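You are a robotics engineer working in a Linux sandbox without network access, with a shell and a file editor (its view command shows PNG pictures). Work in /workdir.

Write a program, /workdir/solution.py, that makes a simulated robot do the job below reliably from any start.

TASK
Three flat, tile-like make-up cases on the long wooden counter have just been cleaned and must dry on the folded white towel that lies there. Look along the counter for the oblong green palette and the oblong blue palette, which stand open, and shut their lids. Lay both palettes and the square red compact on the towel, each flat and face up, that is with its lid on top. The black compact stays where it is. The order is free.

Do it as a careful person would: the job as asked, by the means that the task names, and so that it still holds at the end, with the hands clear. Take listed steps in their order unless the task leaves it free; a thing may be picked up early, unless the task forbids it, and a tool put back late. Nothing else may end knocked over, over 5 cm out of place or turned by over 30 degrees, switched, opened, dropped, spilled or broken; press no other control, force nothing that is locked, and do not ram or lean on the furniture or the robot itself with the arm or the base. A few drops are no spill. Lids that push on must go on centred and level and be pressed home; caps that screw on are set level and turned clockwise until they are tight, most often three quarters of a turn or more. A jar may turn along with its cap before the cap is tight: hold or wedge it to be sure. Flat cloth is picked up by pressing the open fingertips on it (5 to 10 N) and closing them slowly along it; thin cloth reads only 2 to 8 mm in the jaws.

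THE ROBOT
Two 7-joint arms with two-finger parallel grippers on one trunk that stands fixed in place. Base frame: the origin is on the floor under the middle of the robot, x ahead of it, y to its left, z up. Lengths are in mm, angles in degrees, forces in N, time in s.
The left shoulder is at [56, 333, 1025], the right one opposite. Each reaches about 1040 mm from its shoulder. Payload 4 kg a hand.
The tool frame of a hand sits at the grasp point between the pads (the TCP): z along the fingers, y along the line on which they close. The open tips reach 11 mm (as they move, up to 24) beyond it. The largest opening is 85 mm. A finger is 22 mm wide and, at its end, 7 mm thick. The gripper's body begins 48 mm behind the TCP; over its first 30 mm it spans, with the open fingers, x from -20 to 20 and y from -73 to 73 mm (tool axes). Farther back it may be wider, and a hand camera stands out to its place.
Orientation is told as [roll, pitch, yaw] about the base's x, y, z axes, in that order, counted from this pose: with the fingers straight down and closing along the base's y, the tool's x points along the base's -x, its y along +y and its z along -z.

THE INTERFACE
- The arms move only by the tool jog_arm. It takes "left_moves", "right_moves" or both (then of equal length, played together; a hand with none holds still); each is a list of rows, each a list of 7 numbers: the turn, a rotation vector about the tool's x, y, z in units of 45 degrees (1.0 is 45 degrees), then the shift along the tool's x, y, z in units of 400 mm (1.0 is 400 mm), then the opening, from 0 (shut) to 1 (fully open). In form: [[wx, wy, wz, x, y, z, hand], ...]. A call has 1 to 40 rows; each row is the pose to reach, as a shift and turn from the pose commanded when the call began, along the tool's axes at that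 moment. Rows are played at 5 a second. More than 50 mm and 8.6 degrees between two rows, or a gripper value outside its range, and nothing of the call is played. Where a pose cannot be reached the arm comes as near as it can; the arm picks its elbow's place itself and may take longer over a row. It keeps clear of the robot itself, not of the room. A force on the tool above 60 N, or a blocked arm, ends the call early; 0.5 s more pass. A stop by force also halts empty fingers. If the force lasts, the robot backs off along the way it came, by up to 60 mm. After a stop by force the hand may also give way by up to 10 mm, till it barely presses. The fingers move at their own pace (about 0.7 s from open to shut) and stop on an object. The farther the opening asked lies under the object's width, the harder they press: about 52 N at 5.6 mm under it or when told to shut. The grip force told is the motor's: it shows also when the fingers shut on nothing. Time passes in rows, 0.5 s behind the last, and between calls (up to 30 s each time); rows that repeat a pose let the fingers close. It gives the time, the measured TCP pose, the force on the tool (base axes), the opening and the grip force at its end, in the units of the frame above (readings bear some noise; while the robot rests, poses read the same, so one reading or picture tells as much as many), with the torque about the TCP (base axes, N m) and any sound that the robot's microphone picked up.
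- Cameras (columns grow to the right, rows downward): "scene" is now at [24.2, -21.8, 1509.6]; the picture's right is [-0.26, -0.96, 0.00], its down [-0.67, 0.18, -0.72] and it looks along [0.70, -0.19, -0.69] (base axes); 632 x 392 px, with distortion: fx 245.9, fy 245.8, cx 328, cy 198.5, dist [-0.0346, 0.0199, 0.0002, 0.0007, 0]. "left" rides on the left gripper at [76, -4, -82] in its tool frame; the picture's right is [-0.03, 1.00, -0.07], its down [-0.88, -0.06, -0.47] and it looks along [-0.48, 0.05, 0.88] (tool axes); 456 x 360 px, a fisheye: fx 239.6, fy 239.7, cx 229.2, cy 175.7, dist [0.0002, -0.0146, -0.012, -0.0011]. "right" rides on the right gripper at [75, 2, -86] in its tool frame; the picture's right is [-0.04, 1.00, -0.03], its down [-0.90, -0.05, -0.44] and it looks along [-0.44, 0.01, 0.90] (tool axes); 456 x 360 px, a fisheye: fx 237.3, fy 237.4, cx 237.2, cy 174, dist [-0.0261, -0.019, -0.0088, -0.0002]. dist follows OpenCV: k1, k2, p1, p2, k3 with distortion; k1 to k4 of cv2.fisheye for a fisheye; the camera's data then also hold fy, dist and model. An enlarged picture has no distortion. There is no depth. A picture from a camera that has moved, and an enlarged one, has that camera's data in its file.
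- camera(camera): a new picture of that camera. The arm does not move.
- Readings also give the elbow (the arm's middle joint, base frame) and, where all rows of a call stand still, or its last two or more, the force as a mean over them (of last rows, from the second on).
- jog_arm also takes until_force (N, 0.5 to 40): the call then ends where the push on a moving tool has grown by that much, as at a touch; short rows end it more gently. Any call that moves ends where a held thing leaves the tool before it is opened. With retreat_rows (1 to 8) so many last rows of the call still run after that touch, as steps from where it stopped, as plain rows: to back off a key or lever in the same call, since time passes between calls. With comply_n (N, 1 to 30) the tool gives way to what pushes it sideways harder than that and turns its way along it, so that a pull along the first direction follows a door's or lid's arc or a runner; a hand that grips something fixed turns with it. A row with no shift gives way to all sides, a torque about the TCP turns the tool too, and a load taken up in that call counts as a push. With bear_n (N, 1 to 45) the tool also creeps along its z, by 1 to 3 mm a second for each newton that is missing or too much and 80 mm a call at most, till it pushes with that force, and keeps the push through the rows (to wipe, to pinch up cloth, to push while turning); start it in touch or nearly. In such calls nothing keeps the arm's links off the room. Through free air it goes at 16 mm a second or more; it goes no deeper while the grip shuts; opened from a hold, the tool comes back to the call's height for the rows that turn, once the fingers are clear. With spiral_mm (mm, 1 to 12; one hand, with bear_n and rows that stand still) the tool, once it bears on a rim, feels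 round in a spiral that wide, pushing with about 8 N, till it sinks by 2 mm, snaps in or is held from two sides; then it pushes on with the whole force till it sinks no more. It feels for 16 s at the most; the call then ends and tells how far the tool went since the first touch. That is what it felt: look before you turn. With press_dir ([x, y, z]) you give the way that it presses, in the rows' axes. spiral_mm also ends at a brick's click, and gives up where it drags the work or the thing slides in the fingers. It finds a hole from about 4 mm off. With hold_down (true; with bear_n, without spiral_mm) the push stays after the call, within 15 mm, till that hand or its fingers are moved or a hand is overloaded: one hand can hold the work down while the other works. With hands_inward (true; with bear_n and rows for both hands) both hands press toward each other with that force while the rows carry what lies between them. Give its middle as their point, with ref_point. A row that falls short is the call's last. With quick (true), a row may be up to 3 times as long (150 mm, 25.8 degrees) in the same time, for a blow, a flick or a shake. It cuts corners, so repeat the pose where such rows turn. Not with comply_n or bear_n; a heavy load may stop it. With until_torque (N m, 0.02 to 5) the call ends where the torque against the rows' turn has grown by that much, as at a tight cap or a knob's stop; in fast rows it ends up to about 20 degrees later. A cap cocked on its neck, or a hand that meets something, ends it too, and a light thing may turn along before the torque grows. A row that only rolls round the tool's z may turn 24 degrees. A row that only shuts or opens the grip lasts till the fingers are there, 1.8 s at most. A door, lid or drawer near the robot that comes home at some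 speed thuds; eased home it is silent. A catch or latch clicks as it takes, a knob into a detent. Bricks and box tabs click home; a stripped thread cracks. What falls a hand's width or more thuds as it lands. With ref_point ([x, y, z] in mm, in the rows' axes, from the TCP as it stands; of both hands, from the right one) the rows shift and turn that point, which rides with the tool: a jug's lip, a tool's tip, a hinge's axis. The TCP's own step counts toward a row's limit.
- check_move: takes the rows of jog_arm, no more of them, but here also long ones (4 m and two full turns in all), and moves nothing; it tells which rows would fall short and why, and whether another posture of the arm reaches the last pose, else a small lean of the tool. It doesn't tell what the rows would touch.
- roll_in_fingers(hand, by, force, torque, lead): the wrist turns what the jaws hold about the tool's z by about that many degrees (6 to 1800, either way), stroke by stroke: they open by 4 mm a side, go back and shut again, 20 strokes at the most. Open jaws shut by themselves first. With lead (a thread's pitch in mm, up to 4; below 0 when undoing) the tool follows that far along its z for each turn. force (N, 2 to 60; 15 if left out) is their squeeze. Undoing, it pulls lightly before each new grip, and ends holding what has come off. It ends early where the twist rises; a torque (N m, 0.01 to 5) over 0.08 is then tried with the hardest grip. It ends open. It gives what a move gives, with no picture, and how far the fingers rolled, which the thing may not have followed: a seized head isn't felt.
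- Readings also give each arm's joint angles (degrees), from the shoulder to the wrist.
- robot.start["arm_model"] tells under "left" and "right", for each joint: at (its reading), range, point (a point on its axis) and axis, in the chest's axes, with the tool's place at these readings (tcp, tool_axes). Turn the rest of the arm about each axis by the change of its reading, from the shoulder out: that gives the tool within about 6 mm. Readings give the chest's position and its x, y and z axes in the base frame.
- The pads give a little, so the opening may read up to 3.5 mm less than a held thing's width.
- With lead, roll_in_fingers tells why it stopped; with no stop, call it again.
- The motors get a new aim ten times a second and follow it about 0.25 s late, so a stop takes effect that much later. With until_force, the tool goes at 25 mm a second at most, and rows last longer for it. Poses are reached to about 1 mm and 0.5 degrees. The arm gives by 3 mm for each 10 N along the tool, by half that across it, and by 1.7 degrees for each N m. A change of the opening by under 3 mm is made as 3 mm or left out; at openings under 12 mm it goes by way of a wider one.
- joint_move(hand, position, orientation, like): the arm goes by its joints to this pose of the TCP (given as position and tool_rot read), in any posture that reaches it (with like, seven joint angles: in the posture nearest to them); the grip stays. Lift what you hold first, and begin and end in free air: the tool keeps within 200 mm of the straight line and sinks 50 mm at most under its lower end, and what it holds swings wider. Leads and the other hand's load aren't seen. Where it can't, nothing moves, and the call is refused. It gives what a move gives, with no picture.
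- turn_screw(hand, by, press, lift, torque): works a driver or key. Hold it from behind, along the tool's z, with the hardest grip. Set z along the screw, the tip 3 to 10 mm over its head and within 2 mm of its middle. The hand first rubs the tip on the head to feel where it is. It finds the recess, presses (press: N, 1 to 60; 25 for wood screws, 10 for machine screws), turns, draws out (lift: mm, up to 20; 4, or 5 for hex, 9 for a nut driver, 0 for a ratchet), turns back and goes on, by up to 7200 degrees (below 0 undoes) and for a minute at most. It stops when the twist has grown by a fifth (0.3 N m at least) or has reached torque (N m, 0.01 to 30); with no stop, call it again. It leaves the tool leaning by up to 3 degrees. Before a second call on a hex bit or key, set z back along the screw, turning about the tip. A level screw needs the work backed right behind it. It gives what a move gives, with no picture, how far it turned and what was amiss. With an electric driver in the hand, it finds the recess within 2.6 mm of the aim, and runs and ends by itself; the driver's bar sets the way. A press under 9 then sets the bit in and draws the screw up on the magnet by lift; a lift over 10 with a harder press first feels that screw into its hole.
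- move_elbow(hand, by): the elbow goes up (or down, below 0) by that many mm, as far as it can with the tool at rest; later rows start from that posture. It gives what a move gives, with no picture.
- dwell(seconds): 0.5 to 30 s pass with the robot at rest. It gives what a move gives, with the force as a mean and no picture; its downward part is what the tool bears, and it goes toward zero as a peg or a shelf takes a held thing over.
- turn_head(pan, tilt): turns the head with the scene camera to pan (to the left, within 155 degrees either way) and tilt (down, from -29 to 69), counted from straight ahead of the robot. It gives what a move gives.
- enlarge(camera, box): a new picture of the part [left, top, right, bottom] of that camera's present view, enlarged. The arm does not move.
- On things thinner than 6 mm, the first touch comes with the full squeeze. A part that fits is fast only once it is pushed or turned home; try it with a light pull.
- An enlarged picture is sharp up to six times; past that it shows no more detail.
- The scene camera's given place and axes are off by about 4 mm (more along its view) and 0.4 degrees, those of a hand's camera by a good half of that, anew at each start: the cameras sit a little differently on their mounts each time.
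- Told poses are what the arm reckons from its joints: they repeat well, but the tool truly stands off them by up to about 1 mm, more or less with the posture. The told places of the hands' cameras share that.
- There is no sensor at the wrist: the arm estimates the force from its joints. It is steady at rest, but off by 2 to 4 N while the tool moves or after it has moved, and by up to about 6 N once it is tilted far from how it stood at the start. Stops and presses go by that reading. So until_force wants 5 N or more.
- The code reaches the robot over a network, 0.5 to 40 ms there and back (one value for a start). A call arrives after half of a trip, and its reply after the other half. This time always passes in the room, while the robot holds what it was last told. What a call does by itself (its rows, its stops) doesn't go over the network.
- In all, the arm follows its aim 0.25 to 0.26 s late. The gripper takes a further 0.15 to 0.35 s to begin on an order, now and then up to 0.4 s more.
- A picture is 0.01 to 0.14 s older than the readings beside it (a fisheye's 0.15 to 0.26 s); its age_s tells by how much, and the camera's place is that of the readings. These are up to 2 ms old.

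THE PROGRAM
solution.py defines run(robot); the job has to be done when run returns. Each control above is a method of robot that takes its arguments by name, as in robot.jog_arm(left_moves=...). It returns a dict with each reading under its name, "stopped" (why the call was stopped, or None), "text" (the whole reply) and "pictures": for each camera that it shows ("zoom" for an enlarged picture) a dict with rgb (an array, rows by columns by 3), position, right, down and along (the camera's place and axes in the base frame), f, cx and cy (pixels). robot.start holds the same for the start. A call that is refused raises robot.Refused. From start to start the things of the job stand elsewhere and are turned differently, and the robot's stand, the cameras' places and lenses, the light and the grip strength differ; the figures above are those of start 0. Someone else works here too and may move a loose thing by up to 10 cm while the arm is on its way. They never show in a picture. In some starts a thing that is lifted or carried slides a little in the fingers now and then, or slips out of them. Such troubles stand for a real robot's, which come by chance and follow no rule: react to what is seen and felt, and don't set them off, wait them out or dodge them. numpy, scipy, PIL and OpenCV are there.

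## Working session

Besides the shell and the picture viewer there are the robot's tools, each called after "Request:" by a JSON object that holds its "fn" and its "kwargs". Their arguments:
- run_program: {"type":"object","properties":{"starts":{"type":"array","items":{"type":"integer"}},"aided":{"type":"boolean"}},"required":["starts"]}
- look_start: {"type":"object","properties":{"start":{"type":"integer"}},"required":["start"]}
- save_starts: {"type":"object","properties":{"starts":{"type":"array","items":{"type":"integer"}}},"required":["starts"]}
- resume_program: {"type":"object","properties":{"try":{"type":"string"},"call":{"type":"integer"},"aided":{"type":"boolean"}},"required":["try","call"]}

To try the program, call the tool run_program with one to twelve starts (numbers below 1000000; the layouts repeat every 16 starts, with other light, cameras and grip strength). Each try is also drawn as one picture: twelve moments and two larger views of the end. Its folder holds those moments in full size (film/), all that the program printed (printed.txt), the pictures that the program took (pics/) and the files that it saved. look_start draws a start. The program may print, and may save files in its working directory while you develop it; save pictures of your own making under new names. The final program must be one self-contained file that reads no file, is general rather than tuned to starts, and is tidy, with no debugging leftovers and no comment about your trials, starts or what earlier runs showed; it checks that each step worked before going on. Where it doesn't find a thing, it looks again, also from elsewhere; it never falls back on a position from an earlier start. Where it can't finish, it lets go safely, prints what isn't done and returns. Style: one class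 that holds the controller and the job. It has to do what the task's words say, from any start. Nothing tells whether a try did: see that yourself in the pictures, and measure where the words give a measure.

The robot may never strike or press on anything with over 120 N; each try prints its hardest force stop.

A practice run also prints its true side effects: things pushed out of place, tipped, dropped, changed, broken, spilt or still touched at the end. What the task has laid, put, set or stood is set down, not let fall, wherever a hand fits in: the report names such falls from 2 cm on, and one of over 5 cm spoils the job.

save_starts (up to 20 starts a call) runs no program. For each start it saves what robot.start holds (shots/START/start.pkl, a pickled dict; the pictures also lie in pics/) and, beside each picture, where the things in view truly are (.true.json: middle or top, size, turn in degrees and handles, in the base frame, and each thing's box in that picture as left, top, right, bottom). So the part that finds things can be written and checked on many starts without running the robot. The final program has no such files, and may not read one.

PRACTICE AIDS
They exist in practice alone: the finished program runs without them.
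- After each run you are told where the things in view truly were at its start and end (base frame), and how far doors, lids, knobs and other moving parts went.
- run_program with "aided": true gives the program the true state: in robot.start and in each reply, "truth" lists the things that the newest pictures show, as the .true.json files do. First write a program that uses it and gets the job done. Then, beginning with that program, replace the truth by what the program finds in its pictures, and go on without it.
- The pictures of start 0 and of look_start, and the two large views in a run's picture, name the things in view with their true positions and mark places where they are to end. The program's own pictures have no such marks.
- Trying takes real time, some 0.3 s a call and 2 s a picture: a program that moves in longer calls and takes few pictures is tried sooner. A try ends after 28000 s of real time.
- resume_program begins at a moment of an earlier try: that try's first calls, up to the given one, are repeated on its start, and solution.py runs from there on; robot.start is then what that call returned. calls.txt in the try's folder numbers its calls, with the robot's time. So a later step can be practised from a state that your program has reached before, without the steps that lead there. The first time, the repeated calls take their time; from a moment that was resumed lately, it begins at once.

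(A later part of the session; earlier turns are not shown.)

Request:
{"fn": "run_program", "kwargs": {"starts": [52,58,61], "aided": true}}

```text
start 52: the program ran to its end; ended at 583 s after 302 calls; force stops 0; side effects: none; picture: runs/015_start52/film.png
truly, at the start (base frame, mm): green eye shadow palette lid middle [603.0, 228.0, 870.0], turned to 114.1 degrees (shut 0.0, open 115.0); eye shadow palette middle [643.0, 212.0, 840.0], turned 69.0 degrees; folded bath towel middle [612.0, -158.0, 880.0]; blue eye shadow palette lid middle [667.0, 587.0, 873.0], turned to 97.3 degrees (shut 0.0, open 115.0); eye shadow palette middle [698.0, 601.0, 840.0], turned 114.0 degrees; powder compact middle [535.0, -410.0, 840.0], turned 18.0 degrees
truly, at the end (base frame, mm): green eye shadow palette lid middle [614.0, -149.0, 928.0], turned to -0.0 degrees (shut 0.0, open 115.0); eye shadow palette middle [614.0, -149.0, 922.0], turned 169.0 degrees; folded bath towel middle [611.0, -158.0, 878.0]; blue eye shadow palette lid middle [635.0, -46.0, 929.0], turned to -0.0 degrees (shut 0.0, open 115.0); eye shadow palette middle [635.0, -46.0, 922.0], turned 169.0 degrees; powder compact middle [567.0, -247.0, 922.0], turned -160.0 degrees
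truly, parts that move: green eye shadow palette lid turns from 0 (shut) to 115 (open) degrees: 114.1 at the start, 0 to 114.9 on the way, -0 at the end; blue eye shadow palette lid turns from 0 (shut) to 115 (open) degrees: 97.3 at the start, -0 to 97.5 on the way, -0 at the end; red powder compact lid turns from 0 (shut) to 115 (open) degrees: -0 at the start, -0 to 0.6 on the way, -0 at the end; nail lamp short key slides from 0 (shut) to 3 (open) mm: -0 at the start, -0 to -0 on the way, -0 at the end; black powder compact lid turns from 0 (shut) to 115 (open) degrees: -0 at the start, -0 to -0 on the way, -0 at the end; straightener arm turns from 9 (shut) to 0 (open) degrees: 9 at the start, 9 to 9 on the way, 9 at the end; grooming counter second top drawer slides from 0 (shut) to 480 (open) mm: 0 at the start, 0 to 0 on the way, 0 at the end; grooming counter third top drawer slides from 0 (shut) to 480 (open) mm: 0 at the start, 0 to 0 on the way, 0 at the end
green palette seen face down
blue palette seen face down
red compact seen face down
clock 582.6 calls 302 pics 54

start 58: the program ran to its end; ended at 1894 s after 1254 calls; force stops 0; side effects: compact on the floor; compact was dropped, not set down; picture: runs/015_start58/film.png
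truly, at the start (base frame, mm): green eye shadow palette lid middle [696.0, 226.0, 875.0], turned to 113.8 degrees (shut 0.0, open 115.0); eye shadow palette middle [650.0, 233.0, 843.0], turned -99.0 degrees; folded bath towel middle [696.0, -197.0, 883.0]; blue eye shadow palette lid middle [630.0, 427.0, 877.0], turned to 104.4 degrees (shut 0.0, open 115.0); eye shadow palette middle [597.0, 453.0, 843.0], turned -128.0 degrees; powder compact middle [675.0, -487.0, 843.0], turned 144.0 degrees; practice nail stand middle [859.0, 415.0, 853.0], turned 57.0 degrees; hairbrush middle [832.0, 137.0, 855.0], turned 104.0 degrees; practice nail stand middle [864.0, 298.0, 853.0], turned 97.0 degrees
truly, at the end (base frame, mm): green eye shadow palette lid middle [688.0, -72.0, 929.0], turned to -0.0 degrees (shut 0.0, open 115.0); eye shadow palette middle [688.0, -71.0, 921.0], turned -3.0 degrees; folded bath towel middle [695.0, -197.0, 879.0]; blue eye shadow palette lid middle [672.0, -145.0, 921.0], turned to -0.0 degrees (shut 0.0, open 115.0); eye shadow palette middle [674.0, -145.0, 914.0], turned 179.0 degrees
truly, parts that move: green eye shadow palette lid turns from 0 (shut) to 115 (open) degrees: 113.8 at the start, -0 to 113.8 on the way, -0 at the end; blue eye shadow palette lid turns from 0 (shut) to 115 (open) degrees: 104.4 at the start, -0 to 104.8 on the way, -0 at the end; red powder compact lid turns from 0 (shut) to 115 (open) degrees: -0 at the start, -0 to -0 on the way, -0 at the end; black powder compact lid turns from 0 (shut) to 115 (open) degrees: -0 at the start, -0 to -0 on the way, -0 at the end; straightener arm turns from 9 (shut) to 0 (open) degrees: 9 at the start, 9 to 9 on the way, 9 at the end; grooming counter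 second top drawer slides from 0 (shut) to 480 (open) mm: 0 at the start, 0 to 0 on the way, 0 at the end; nail lamp tray slides from 0 (shut) to 110 (open) mm: 0 at the start, 0 to 0 on the way, 0 at the end; grooming counter third top drawer slides from 0 (shut) to 480 (open) mm: 0 at the start, 0 to 0 on the way, 0 at the end
green palette seen face down
blue palette seen face down
blue palette: the hand did not arrive (out of reach)
red compact: the hand did not arrive (out of reach)
red compact: it was not found
blue palette: it is not where it was
blue palette: the fingers missed it
red compact: it was not found
red compact: it was not found
red compact: it was not found
red compact: it was not found
Not done: the red compact does not lie shut on the towel.
clock 1894.2 calls 1254 pics 367

start 61: the program ran to its end; ended at 554 s after 298 calls; force stops 0; side effects: none; picture: runs/015_start61/film.png
truly, at the start (base frame, mm): green eye shadow palette lid middle [522.0, 320.0, 865.0], turned to 114.8 degrees (shut 0.0, open 115.0); eye shadow palette middle [540.0, 360.0, 835.0], turned 156.0 degrees; folded bath towel middle [672.0, -110.0, 876.0]; blue eye shadow palette lid middle [711.0, 328.0, 869.0], turned to 94.1 degrees (shut 0.0, open 115.0); eye shadow palette middle [706.0, 361.0, 835.0], turned -172.0 degrees; powder compact middle [771.0, -394.0, 836.0], turned 5.0 degrees
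truly, at the end (base frame, mm): green eye shadow palette lid middle [668.0, -109.0, 924.0], turned to -0.0 degrees (shut 0.0, open 115.0); eye shadow palette middle [668.0, -109.0, 918.0], turned -177.0 degrees; folded bath towel middle [672.0, -110.0, 874.0]; blue eye shadow palette lid middle [664.0, -4.0, 927.0], turned to -0.0 degrees (shut 0.0, open 115.0); eye shadow palette middle [664.0, -4.0, 920.0], turned -177.0 degrees; powder compact middle [634.0, -216.0, 919.0], turned 32.0 degrees
truly, parts that move: green eye shadow palette lid turns from 0 (shut) to 115 (open) degrees: 114.8 at the start, -0 to 114.8 on the way, -0 at the end; blue eye shadow palette lid turns from 0 (shut) to 115 (open) degrees: 94.1 at the start, 0 to 94.1 on the way, -0 at the end; black powder compact lid turns from 0 (shut) to 115 (open) degrees: -0 at the start, -0 to -0 on the way, -0 at the end; red powder compact lid turns from 0 (shut) to 115 (open) degrees: -0 at the start, -0 to 0.2 on the way, -0 at the end; straightener arm turns from 9 (shut) to 0 (open) degrees: 9 at the start, 9 to 9 on the way, 9 at the end; roller set switch turns from 0 (shut) to 16 (open) degrees: -0 at the start, -0 to -0 on the way, -0 at the end; grooming counter second top drawer slides from 0 (shut) to 480 (open) mm: 0 at the start, 0 to 0 on the way, 0 at the end; ultrasonic cleaner start key slides from 0 (shut) to 3 (open) mm: -0 at the start, -0 to -0 on the way, -0 at the end
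green palette seen face down
blue palette seen face down
red compact seen face down
clock 553.9 calls 298 pics 53
```

```bash
cd /workdir && cat dev/build.sh && wc -l dev/p*.py && cat dev/p3_job.py
```

```text
#!/bin/bash
cd /workdir
if [ "$1" = final ]; then cat dev/p1_geometry.py dev/p2_vision.py dev/p3_job.py > solution.py; else cat dev/p1_geometry.py dev/p2_vision.py dev/p3_job.py dev/p4_dev.py > solution.py; fi
python3 -c "import solution" && wc -l solution.py
  332 dev/p1_geometry.py
  388 dev/p2_vision.py
  750 dev/p3_job.py
  101 dev/p4_dev.py
   76 dev/probe_base.py
 1647 total


# ------------------------------------------------------ controller and job

class CaseJob:
    """Drives the robot through the job. A step that fails raises RuntimeError and is tried anew."""

    def __init__(self, robot):
        self.robot = robot
        self.readings = dict(robot.start)
        self.arms = {hand: arm_of(robot.start, hand) for hand in SIDES}
        self.openings = dict.fromkeys(SIDES, FULL_OPENING)
        self.mount_errors = {}
        self.hand = None        # the hand at work; the other one is parked
        self.clicked = False

        self.level = None       # height of the counter
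        self.edge = None        # its front edge
        self.towel = None
        self.cases = {}
        self.latched = {RED}
        self.unsettled = set()  # cases that were lifted, but not set down
        self.misses = dict.fromkeys(CASES, 0)   # failed grips where a case now lies
        self.done = set()
        self.doubted = None     # the case that a close look last failed to confirm
        self.overview = []      # views of the whole counter from the head
        self.first_views = []   # views of parts of it from the hands
        self.unmapped = []      # views that the map of other things doesn't hold yet
        self.voxels = self.seen_free = self.seen_blocked = self.room = None

    # ---- moving

    @property
    def arm(self):
        return self.arms[self.hand]

    @property
    def pose(self):
        return tool_pose(self.readings, self.hand)

    @property
    def gap(self):
        """The measured opening of the hand at work."""
        return self.readings[self.hand + "_opening"]

    def call(self, control, **arguments):
        reply = getattr(self.robot, control)(**arguments)
        self.readings.update(reply)
        self.clicked |= "click" in str(reply.get("heard"))
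        return reply

    def jog(self, poses, step=45.0, rest=0, **guard):
        """Move through some poses by step mm a row and rest for some rows; says why it stopped early."""
        origin = self.pose
        path = [pose for start, end in zip([origin] + poses, poses)
                for pose in between(self.arm, start, end, step)]
        path += path[-1:] * rest
        for first in range(0, len(path), 40):
            position, axes = self.pose
            rows = [np.r_[Rotation.from_matrix(axes.T @ pose.axes).as_rotvec() / np.radians(45),
                          (pose.position - position) @ axes / 400,
                          self.openings[self.hand] / FULL_OPENING].tolist() for pose in path[first:first + 40]]
            stopped = self.call("jog_arm", **{self.hand + "_moves": rows}, **guard)["stopped"]
            if stopped:
                return stopped
        return None

    def move(self, poses, step=45.0, rest=0, **guard):
        """Like jog, but the hand has to arrive."""
        stopped = self.jog(poses, step, rest, **guard)
        if stopped or np.linalg.norm(self.pose.position - poses[-1].position) > 10:
            raise RuntimeError(f"the hand did not arrive ({stopped or 'out of reach'})")

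    def feel(self, goal, force=6.0, step=4.0):
        """Move gently toward a pose; says whether something firm was in the way."""
        for _ in range(5):
            if not self.jog([goal], step, until_force=force):
                return False
            touch = self.pose.position
            if not self.jog([goal], 1.5, until_force=force):
                return False
            if np.linalg.norm(self.pose.position - touch) < 2.5:
                break
        return True

    def grip(self, opening):
        self.openings[self.hand] = float(np.clip(opening, 0, FULL_OPENING))
        self.jog([self.pose], rest=3)

    def holds_case(self):
        return self.openings[self.hand] == 0 and self.gap > 45

    def release(self):
        self.grip(self.gap + 14)
        if self.readings[self.hand + "_finger_force"] > 8:
            self.grip(FULL_OPENING)

    def travel(self, goal):
        """Bring the empty hand to a pose, high above everything on the counter."""
        def aloft(pose):
            return within_reach(self.arm, raised(pose, max(self.level + HOVER_HEIGHT - pose.position[2], 0)))

        angles = self.readings[self.hand + "_joint angles"]
        if angles[5] < 0 or max(abs(angles[2]), abs(angles[4])) > 110:
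            self.jog([aloft(self.pose)])
            self.unwind(self.hand)
        way = between(self.arm, aloft(self.pose), aloft(goal), 40)
        self.move([aloft(self.pose)] + [within_reach(self.arm, pose) for pose in way] + [goal])
        self.move([goal])

    def unwind(self, hand):
        """Park a hand by its joints, in the elbow-up posture that the plans rely on."""
        self.call("joint_move", hand=hand, position=self.parking_place(hand).tolist(),
                  orientation=[0, 0, 180], like=[-55, 5, 0, 90, 0, 85, 55])

    def park(self):
        """Take the hand at work back beside the robot, out of the head camera's view."""
        if self.hand:
            self.travel(Pose(self.parking_place(self.hand), hand_axes(0)))
            self.hand = None

    def parking_place(self, hand):
        return self.arms[hand].shoulder + [220, 310 * SIDES[hand], 95]

    def work_at(self, place):
        """Set the nearer hand to work."""
        border = np.clip(self.towel.y, -100, 100) - 100 * SIDES.get(self.hand, 0) * (inset(self.towel, place) > 0)
        hand = "left" if place[1] > border else "right"
        if hand != self.hand:
            self.park()
            self.hand = hand

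    def let_go(self):
        """Set down what the hand holds, if anything, and draw the hand back."""
        if self.hand is None:
            return
        if self.openings[self.hand] == 0 and self.gap > 1:
            self.grip(0)
            if self.holds_case():
                self.feel(raised(self.pose, self.ground(self.pose.position) - tip_height(self.pose, self.gap)))
            self.release()
        if self.pose.position[2] < self.level + HOVER_HEIGHT - STAND_OFF:
            self.jog([within_reach(self.arm, backed_off(self.pose, STAND_OFF))], step=15)

    # ---- looking

    def enlarge(self, camera, middle, half):
        size = self.robot.start["pictures"][camera]["rgb"].shape[1::-1]
        low = np.clip(np.subtract(middle, half), 0, np.subtract(size, 40))
        box = np.r_[low, np.clip(np.add(middle, half), low + 30, np.subtract(size, 1))]
        return make_view(self.call("enlarge", camera=camera, box=box.round().tolist())["pictures"]["zoom"])

    def head_view(self, place, radius):
        """Turn the head to a place and take a picture of its surroundings."""
        lens = self.robot.start["pictures"]["scene"]
        sight = place - lens["position"]
        self.call("turn_head", pan=float(bearing(sight)), tilt=float(min(acos(unit(sight)[2]) - 90, 69)))
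        half = lens["f"] * radius / np.linalg.norm(sight)
        view = self.enlarge("scene", [lens["cx"], lens["cy"]], [1.6 * half, half])
        solids = []
        for hand, arm in self.arms.items():
            tool = tool_pose(self.readings, hand)
            joints = [arm.shoulder, self.readings[hand + "_elbow"], backed_off(tool, arm.hand).position,
                      tool.position]
            solids += [(np.linspace(start, end, 8)[:, None] + 62 * CORNERS).reshape(-1, 3)
                       for start, end in zip(joints, joints[1:])]
        return view._replace(hidden=cover(view, solids))

    def hand_picture(self, place, radius):
        lens, at_start = self.robot.start["pictures"][self.hand], tool_pose(self.robot.start, self.hand)
        in_tool = (place - self.pose.position) @ self.pose.axes
        sight = (at_start.position + at_start.axes @ in_tool - lens["position"]) @ camera_axes(lens)
        middle = [lens["cx"], lens["cy"]] + lens["f"] * np.arccos(unit(sight)[2]) * unit(sight[:2])
        return self.enlarge(self.hand, middle, lens["f"] * np.arctan2(radius, np.linalg.norm(sight)))

    def hand_view(self, place, radius):
        """A picture of the surroundings of a place, from the camera of the hand at work."""
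        view = self.hand_picture(place, radius)
        view = view._replace(origin=view.origin + self.pose.axes @ self.mount_errors[self.hand])
        fingers = cover(view, hand_solids(self.pose, self.gap)[:-2])
        return view._replace(hidden=ndimage.maximum_filter(fingers, int(view.f / 30) | 1))

    def measure_counter(self):
        """Find each hand camera's true place and, with them, the counter's height and front edge."""
        self.level = self.arms["left"].shoulder[2] + 70 - HOVER_HEIGHT
        levels, edge_points = [], []
        for hand, ahead in (("left", 460), ("right", 460), ("left", 400), ("left", 500)):
            if levels and len(self.mount_errors) == len(SIDES):
                break
            self.park()
            self.hand = hand
            near, far = (Pose(self.arm.shoulder + [x, 60 * SIDES[hand], 70], hand_axes(0, 32))
                         for x in (ahead, ahead + 100))
            fingers, views = [], []
            for pose in (near, far):
                self.travel(pose)
                fingers.append(self.hand_picture(self.pose.position, 65))
            self.mount_errors[hand] = mount_error(fingers, self.pose, self.gap)
            for pose in (far, near):
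                self.travel(pose)
                views.append(self.hand_view(far.position + [80, 0, -250], 220))
            level, match = plane_height(*views, far.position[2] - np.arange(110.0, 400))
            self.travel(far._replace(axes=hand_axes(0)))
            points, clearness = front_edge(self.hand_view(far.position - 250 * UP, 220), level)
            if match > 0.3 and clearness > 0.2:
                levels.append(level)
                edge_points += points
                self.first_views += views
        if not levels:
            raise RuntimeError("the counter was not found")
        self.level, self.edge = np.mean(levels), np.polyfit(*np.transpose(edge_points)[::-1], 1)[::-1]

    def beyond_edge(self, points):
        return points[..., 0] - self.edge[0] - self.edge[1] * points[..., 1]

    def on_counter(self, y):
        """The middle of the counter's working strip."""
        return np.array([self.edge[0] + self.edge[1] * y + 170, y, self.level])

    def places_in(self, view, z):
        """For each pixel the place at height z that it shows, NaN outside the working strip."""
        places = on_plane(view, pixel_grid(view), z)
        places[(np.abs(self.beyond_edge(places) - 190) > 230) | (np.abs(places[..., 1]) > 1000)] = np.nan
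        return places

    def ground(self, points):
        """The height on which a case would lie at some places."""
        return self.level + (self.towel.height - 2) * (inset(self.towel, points) > 0)

    def survey(self):
        """Look along the whole counter with the head camera, and find the towel."""
        self.park()
        self.overview = [self.head_view(self.on_counter(y), 200) for y in (-220, 220, 660, -660)]
        rough = self.towel or rough_thing(TOWEL, self.on_counter(0))
        spots = [spot for view in self.overview
                 for spot in colour_spots(view, TOWEL, self.places_in(view, self.level + rough.height / 2), 1)]
        spots += [self.on_counter(y) for y in range(-600, 601, 200)]
        if not any(self.find_towel(rough._replace(x=x, y=y)) for x, y, _ in spots) and not self.towel:
            raise RuntimeError("the towel was not found")

    def find_towel(self, rough):
        """Measure the towel with the head camera; says whether it is near a rough place."""
        for _ in range(2):
            view = self.head_view(foot(rough) + rough.height / 2 * UP, 250)
            rating, towel = fit_towel(view, rough, measure=self.towel is None)
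            if apart(towel, rough) < 80:
                break
            rough = rough._replace(x=towel.x, y=towel.y, yaw=towel.yaw)
        if rating > 0.5:
            self.towel = towel
        return rating > 0.5

    def sightings(self, name, views):
        """Rough poses in which some views may show a case, the most credible first."""
        def rough(case):
            return rough_thing(name, foot(case))._replace(yaw=case.yaw, lid=case.lid)

        doubtful = []
        for view in views:
            low, high = (self.places_in(view, self.level + z + 15) for z in (0, self.towel.height))
            places = np.where(inset(self.towel, high)[..., None] > 0, high, low)
            for spot in colour_spots(view, name, places, 5):
                rating, case = fit_case(view, rough_thing(name, [*spot[:2], self.ground(spot)]))
                if rating > 0.72:
                    yield rough(case)
                elif rating > 0.2:
                    doubtful.append((rating, case))
        for _ in range(3):
            if doubtful:
                case = max(doubtful)[1]
                doubtful = [fit for fit in doubtful if apart(fit[1], case) > 70]
                yield rough(case)

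    def hover(self, place, aside=(0, 0)):
        self.work_at(place)
        self.openings[self.hand] = FULL_OPENING
        self.travel(hover_pose(self.arm, place + [*aside, 0], self.level))

    def places_to_look(self, name, last):
        """Rough poses of a case: as it was last seen, then from ever wider searches."""
        if last:
            yield last
            yield from self.sightings(name, [self.hand_view(foot(last), 300)])
        else:
            yield from self.sightings(name, self.overview + self.first_views)
        self.survey()
        yield from self.sightings(name, self.overview)
        for y in range(750, -751, -300):
            self.hover(self.on_counter(y))
            yield from self.sightings(name, [self.hand_view(self.on_counter(y), 280)])

    def inspect(self, case):
        """Measure a case from above its rough pose, and from aside if in doubt: (rating, case, view)."""
        looks = []
        for aside, hopeless, convincing in (((0, 0), 0.15, 0.93), ((-60, -100), 0.3, 0.88),
                                            ((-60, 100), 0.45, 0.8), ((-100, 0), 0, 0)):
            rough = case._replace(z=self.ground(foot(case)))
            self.hover(foot(rough), aside)
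            view = self.hand_view(foot(rough), 130)
            rating, seen = fit_case(view, rough)
            misaimed = apart(seen, rough) > 45 or seen.z != self.ground(foot(seen))
            looks.append((rating * (0.7 if misaimed else 1), seen, view))
            rating, case, view = max(looks, key=lambda look: look[0])
            if not hopeless < rating < convincing:
< truncated lines 316-459 >
...t, or in the middle."""
        def costs(spot):
            points = box_points(boxes(spot)[0], SURFACE)
            margin = inset(towel, points).min()
            gap = min((-inset(other, points).max() for other in others), default=np.inf)
            yield 4 * crowding(margin, 45) + 4 * crowding(gap, 40) + 1e4 * (min(margin, gap) < 10)
            yield self.hand_cost(raised(hold(spot), 35), grasp_opening(case), TOWEL, case.name)

        towel, side = self.towel, SIDES[self.hand]
        others = [other for other in self.cases.values() if other.name != case.name]
        more_to_bring = any(side * (other.y - towel.y) > 0 and not self.lies_on_towel(other) for other in others)
        options = []
        for along, across in product(np.linspace(-0.36, 0.36, 19), np.linspace(-0.3, 0.3, 11)):
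            x, y, z = foot(towel) + about_z(towel.yaw % 180) @ [side * along * towel.length, across * towel.width,
                                                                towel.height - 2]
            detour = min(np.hypot((along - lane) * towel.length, across * towel.width) / 2 + 20 * spare
                         for lane, spare in ((0, not more_to_bring), (0.28, more_to_bring)))
            options += [(detour + abs(wrap(turn, 180)) / 3, case._replace(x=x, y=y, z=z, yaw=towel.yaw + 90 + turn))
                        for turn in range(0, 360, 30)]
        return cheapest(options, costs)

    # ---- handling

    def set_level(self, level):
        self.level = level
        self.towel = self.towel._replace(z=level)

    def touch_counter(self):
        """Take the counter's exact height by a gentle touch on a bare place."""
        places = [self.on_counter(y) - [x, 0, 0] for x, y in product((30, 70, 110), range(-600, 601, 30))]
        poses = [Pose(place + tip_reach(0) * UP, hand_axes(0)) for place in places]
        cost, pose = cheapest([(np.linalg.norm(pose.position - self.pose.position) / 50, pose) for pose in poses],
                              lambda pose: [strain(self.arm, pose), self.crowding_at(hand_solids(pose, 0), [], 60)])
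        if cost < 60:
            self.openings[self.hand] = 0
            self.travel(raised(pose, 70))
            if self.feel(raised(pose, -20)) and tip_height(self.pose, 0) < self.level + 12:
                self.set_level(tip_height(self.pose, 0))

    def swing_lid(self, case, hold, start, end):
        """Pinch the open lid and swing it half way down, sliding the case to where it has room."""
        self.openings[self.hand] = PINCH_OPENING
        self.travel(backed_off(hold(start), STAND_OFF))
        start = straightened(self.confirm(case), case.lid - start.lid)
        end = start._replace(x=end.x, y=end.y, yaw=end.yaw, lid=end.lid)
        self.move([backed_off(hold(start), PINCH_DEPTH + 16)])
        if self.feel(hold(start)):
            raise RuntimeError("the fingers met something on their way to the lid")
        self.grip(0)
        if not 1.5 < self.gap < 2 * LID_THICKNESS:
            raise RuntimeError("the fingers missed the lid")
        count = int(max(apart(start, end) / 8, abs(start.yaw - end.yaw) / 3, abs(start.lid - end.lid) / 3)) + 1
        self.cases[case.name] = end
        self.move([hold(stage) for stage in stages(start, end, count)])
        self.let_go()
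        return end

    def touch_lid(self, case, pose):
        """Lower the shut fingers onto a lid that is down; returns the height at which they meet it."""
        touched = self.feel(raised(pose, -14), force=7, step=3)
        rise = self.pose.position[2] - pose.position[2]
        if not touched or not -8 < rise < 12:
            raise RuntimeError("the fingers did not come to rest on the lid")
        return rise

    def press(self, forces):
        """Press down ever harder until a catch clicks."""
        for force in forces:
            if not self.clicked:
                self.jog([self.pose], rest=8, bear_n=force, press_dir=(-UP @ self.pose.axes).tolist())
        self.jog([raised(self.pose, 50)], step=15)

    def push_lid(self, case):
        """Push a half open lid down along its arc."""
        hold = self.plan_push(case)[1]
        self.openings[self.hand] = 0
        self.travel(raised(hold(case._replace(lid=case.lid + 25)), 40))
        case = self.confirm(case)
        arc = [hold(case._replace(lid=lid)) for lid in np.linspace(case.lid + 25, 12, int(case.lid / 5) + 2)]
        self.clicked = False
        self.move(arc[:1], step=12)
        self.jog(arc, until_force=20)
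        case = self.cases[case.name] = case._replace(lid=0)
        self.touch_lid(case, hold(case))
        self.press([15, 28])
        if self.clicked:
            self.latched.add(case.name)

    def latch_lid(self, case):
        """Feel whether a lid that looks shut stands proud at one edge, and press it home there."""
        hold = self.plan_push(case)[1]
        self.openings[self.hand] = 0
        self.travel(raised(hold(case), 70))
        case = self.confirm(case)
        self.clicked = False
        back, front = (hold(case, inward=inward) for inward in (case.width - 2 * FINGER_THICKNESS, 0))
        rises = []
        for pose in (back, front, back):
            self.move([raised(self.pose, 10), raised(pose, 14)], step=15)
            rises.append(self.touch_lid(case, pose))
            if len(rises) == 2 and rises[1] > rises[0] - 1.2:
                break
        proud = abs(rises[1] - rises[0])
        self.press([15, 30, 38, 45] if proud > 1 else [15])
        if self.clicked or proud < 1.8:
            self.latched.add(case.name)

    def drag(self, case, hold, end):
        """Slide a shut case under two fingertips to where it can be picked up."""
        self.openings[self.hand] = PINCH_OPENING
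        self.travel(backed_off(hold(case), STAND_OFF))
        case = self.confirm(case)
        self.move([raised(hold(case), 10)], step=15)
        if not self.feel(raised(hold(case), -9), step=2):
            raise RuntimeError("the fingers missed it")
        press = self.pose.position[2] - hold(case).position[2] - 6
        self.cases[case.name], self.misses[case.name] = end, 0
        self.move([raised(hold(stage), press) for stage in (case, *stages(case, end, 8))], step=8)
        self.let_go()

    def pick_up(self, case, hold):
        """Take a shut case by its sides; returns it and the hand's pose for any place of it."""
        opening = self.openings[self.hand] = grasp_opening(case)
        self.travel(backed_off(hold(case), STAND_OFF))
        case = self.confirm(case)._replace(length=case.length, width=case.width)
        # The fingertips swing out as they close, so they start that much above the ground.
        swing = tip_reach(case.width - 3) - tip_reach(opening)
        above = backed_off(hold(case), swing)
        lift = tip_height(above, opening) - case.z
        self.move([raised(above, 22 - lift)], step=15)
        on_wood = case.z == self.level
        touched = self.feel(raised(above, -lift - (18 if on_wood else 3)), step=3)
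        ground = tip_height(self.pose, opening) - case.z if touched else -2
        if ground > 7:
            raise RuntimeError("the fingers came down on something")
        if touched and on_wood:
            self.set_level(self.level + ground)
        self.move([raised(above, ground + 1.5)])
        self.grip(0)
        if not case.width - 7 < self.gap < case.width + TAB_LENGTH + 5:
            raise RuntimeError("the fingers missed it")
        # A case right beside the towel is drawn away from it, so that it doesn't catch in the folds.
        nearness = 20 + inset(self.towel, box_points(boxes(case)[0])).max()
        if on_wood and nearness > 0:
            aside = min(1.5 * nearness, 35) * unit(foot(case) - foot(self.towel)) + 6 * UP
            self.move([Pose(self.pose.position + aside, self.pose.axes)], step=15)
            case = shifted(case, aside)
        return case, lambda spot: raised(backed_off(hold(spot), swing), 1.5)

    def carry(self, case, hold, spot):
        """Carry a held case over the towel, as low as the way allows, and turn it there for its spot."""
        def way(height):
            start, end = (hold(other._replace(z=spot.z + height)) for other in (case, spot))
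            sweep = bearing(end.position - self.arm.shoulder) - bearing(start.position - self.arm.shoulder)
            over = Pose(end.position, about_z(sweep) @ start.axes)
            poses = [start] + between(self.arm, start, over, 44) + between(self.arm, over, end, 44)
            return [within_reach(self.arm, pose) for pose in poses]

        def costs(height):
            for pose in way(height)[::2]:
                points = np.vstack([*hand_solids(pose, self.gap), pose.position + SURFACE * [70, 70, 22]])
                yield self.crowding_at(points, [TOWEL, case.name])

        across = way(cheapest([(height, height) for height in range(30, 130, 30)], costs)[1])
        try:
            self.move(between(self.arm, self.pose, across[0], 22) + across[1:] + [raised(hold(spot), 18)])
        finally:
            self.cases[case.name] = case._replace(x=self.pose.position[0], y=self.pose.position[1])

    def pass_over(self, case, hold, offset):
        """Turn a held case over by passing it to the other hand, which takes it from the other side."""
        def on_end(pose):
            turn = about_x(-90 * SIDES[self.hand]) @ about_z(90 * SIDES[self.hand] - heading)
            return Pose(meeting + turn @ (pose.position - middle), turn @ pose.axes)

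        def other_hold(spot):
            return hold(shifted(spot, -2 * about_z(spot.yaw) @ offset))

        giver, taker = sorted(SIDES, key=lambda hand: hand != self.hand)
        heading = bearing(hold(case).axes[:, 0])
        middle = foot(case) + (case.height + LID_THICKNESS) / 2 * UP
        meeting = np.array([self.arm.shoulder[0] + 540, 0, self.level + 300])
        self.move([within_reach(self.arm, raised(self.pose, 150)), on_end(hold(case))], step=22)
        self.hand = taker
        try:
            self.openings[taker] = FULL_OPENING
            self.travel(backed_off(on_end(other_hold(case)), STAND_OFF))
            if not self.feel(on_end(other_hold(case)), force=9):
                self.grip(0)
        finally:
            keeper, self.hand = (taker, giver) if self.holds_case() else (giver, taker)
            self.release()
            self.jog([backed_off(self.pose, 80)], step=15)
            self.park()
            self.hand = keeper
        return shifted(case, meeting - middle, -heading), other_hold if keeper == taker else hold

    def lay_on_towel(self, case, grasp, face_down):
        self.misses[case.name] += 1
        case, hold = self.pick_up(case, grasp)
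        self.misses[case.name] = 0
        self.unsettled.add(case.name)
        if face_down:
            case, hold = self.pass_over(case, hold, grasp.keywords["offset"])
        for _ in range(3):
            towel, spot = self.towel, self.plan_spot(case, hold)[1]
            self.carry(case, hold, spot)
            case = self.cases[case.name] = spot
            self.find_towel(towel)
            if apart(towel, self.towel) < 12 and abs(wrap(towel.yaw - self.towel.yaw, 180)) < 5:
                self.towel = towel
                break
        self.jog([raised(hold(spot), -2)], step=4, until_force=8)
        if not self.holds_case():
            raise RuntimeError("it slipped out of the fingers")
        if self.pose.position[2] < hold(spot).position[2] + 10:
            self.unsettled.discard(case.name)
        self.release()
        self.move([backed_off(self.pose, STAND_OFF)], step=12)

    # ---- the job

    def lies_on_towel(self, case):
        return inset(self.towel, box_points(boxes(case)[0])).min() > 8

    def next_step(self, case, face_down):
        """The step that a case needs now, and its cost."""
        self.map_clutter()
        if case.lid > 70:
            cost, plan = self.plan_swing(case)
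            return cost, lambda: self.push_lid(self.swing_lid(case, *plan))
        if case.name not in self.latched:
            return self.plan_push(case)[0], partial(self.push_lid if case.lid else self.latch_lid, case)
        cost, grasp = self.plan_grasp(case, "pass" if face_down else "lay")
        cost += 45 * self.misses[case.name]
        if cost > 80 and case.z == self.level:
            drag_cost, (hold, _, end) = self.plan_drag(case)
            if drag_cost + 40 < cost:
                return drag_cost + 40, partial(self.drag, case, hold, end)
        return cost, partial(self.lay_on_towel, case, grasp, face_down)

    def advance(self, name, tolerance):
        """Look at a case and take its next step, unless that costs more than tolerance; says if it did."""
        self.done.discard(name)
        case, view = self.find(name)
        face_down = self.lies_face_down(case, view)
        if case.lid:
            self.latched.discard(name)
        elif face_down or case.z > self.level:
            self.latched.add(name)      # a catch can only be tried face up on the hard counter
        settled = name not in self.unsettled or self.misses[name] > 1
        if name in self.latched and self.lies_on_towel(case) and settled and not face_down:
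            self.done.add(name)
            return False
        cost, step = self.next_step(case, face_down)
        if cost < tolerance:
            step()
        return cost < tolerance

    def attempt(self, name, step):
        """Take a step for a case; says whether it did anything or has to be tried again."""
        try:
            return bool(step(name))
        except (RuntimeError, self.robot.Refused) as setback:
            print(f"{name}: {setback}")
            self.let_go()
            return name in self.cases

    def work(self):
        for hand in SIDES:
            self.unwind(hand)
        self.measure_counter()
        self.survey()
        for name in reversed(CASES):
            self.attempt(name, self.find)
        self.map_clutter()
        self.touch_counter()
        # A case that is hemmed in waits for a later round, when its neighbours are gone.
        for tolerance in (120, 250, 500, 500, 500):
            busy = False
            for name in CASES:
                for _ in range(7):
                    if not self.attempt(name, partial(self.advance, tolerance=tolerance)):
                        break
                    busy = True
            if not busy and len(self.done) == len(CASES):
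                return
            self.park()
            self.find_towel(self.towel)

    def run(self):
        for step in (self.work, self.let_go, self.park):
            try:
                step()
            except (RuntimeError, self.robot.Refused) as setback:
                print(f"Stopped: {setback}")
        for name in CASES:
            if name not in self.done:
                print(f"Not done: the {name} does not lie shut on the towel.")


def run(robot):
    CaseJob(robot).run()
```

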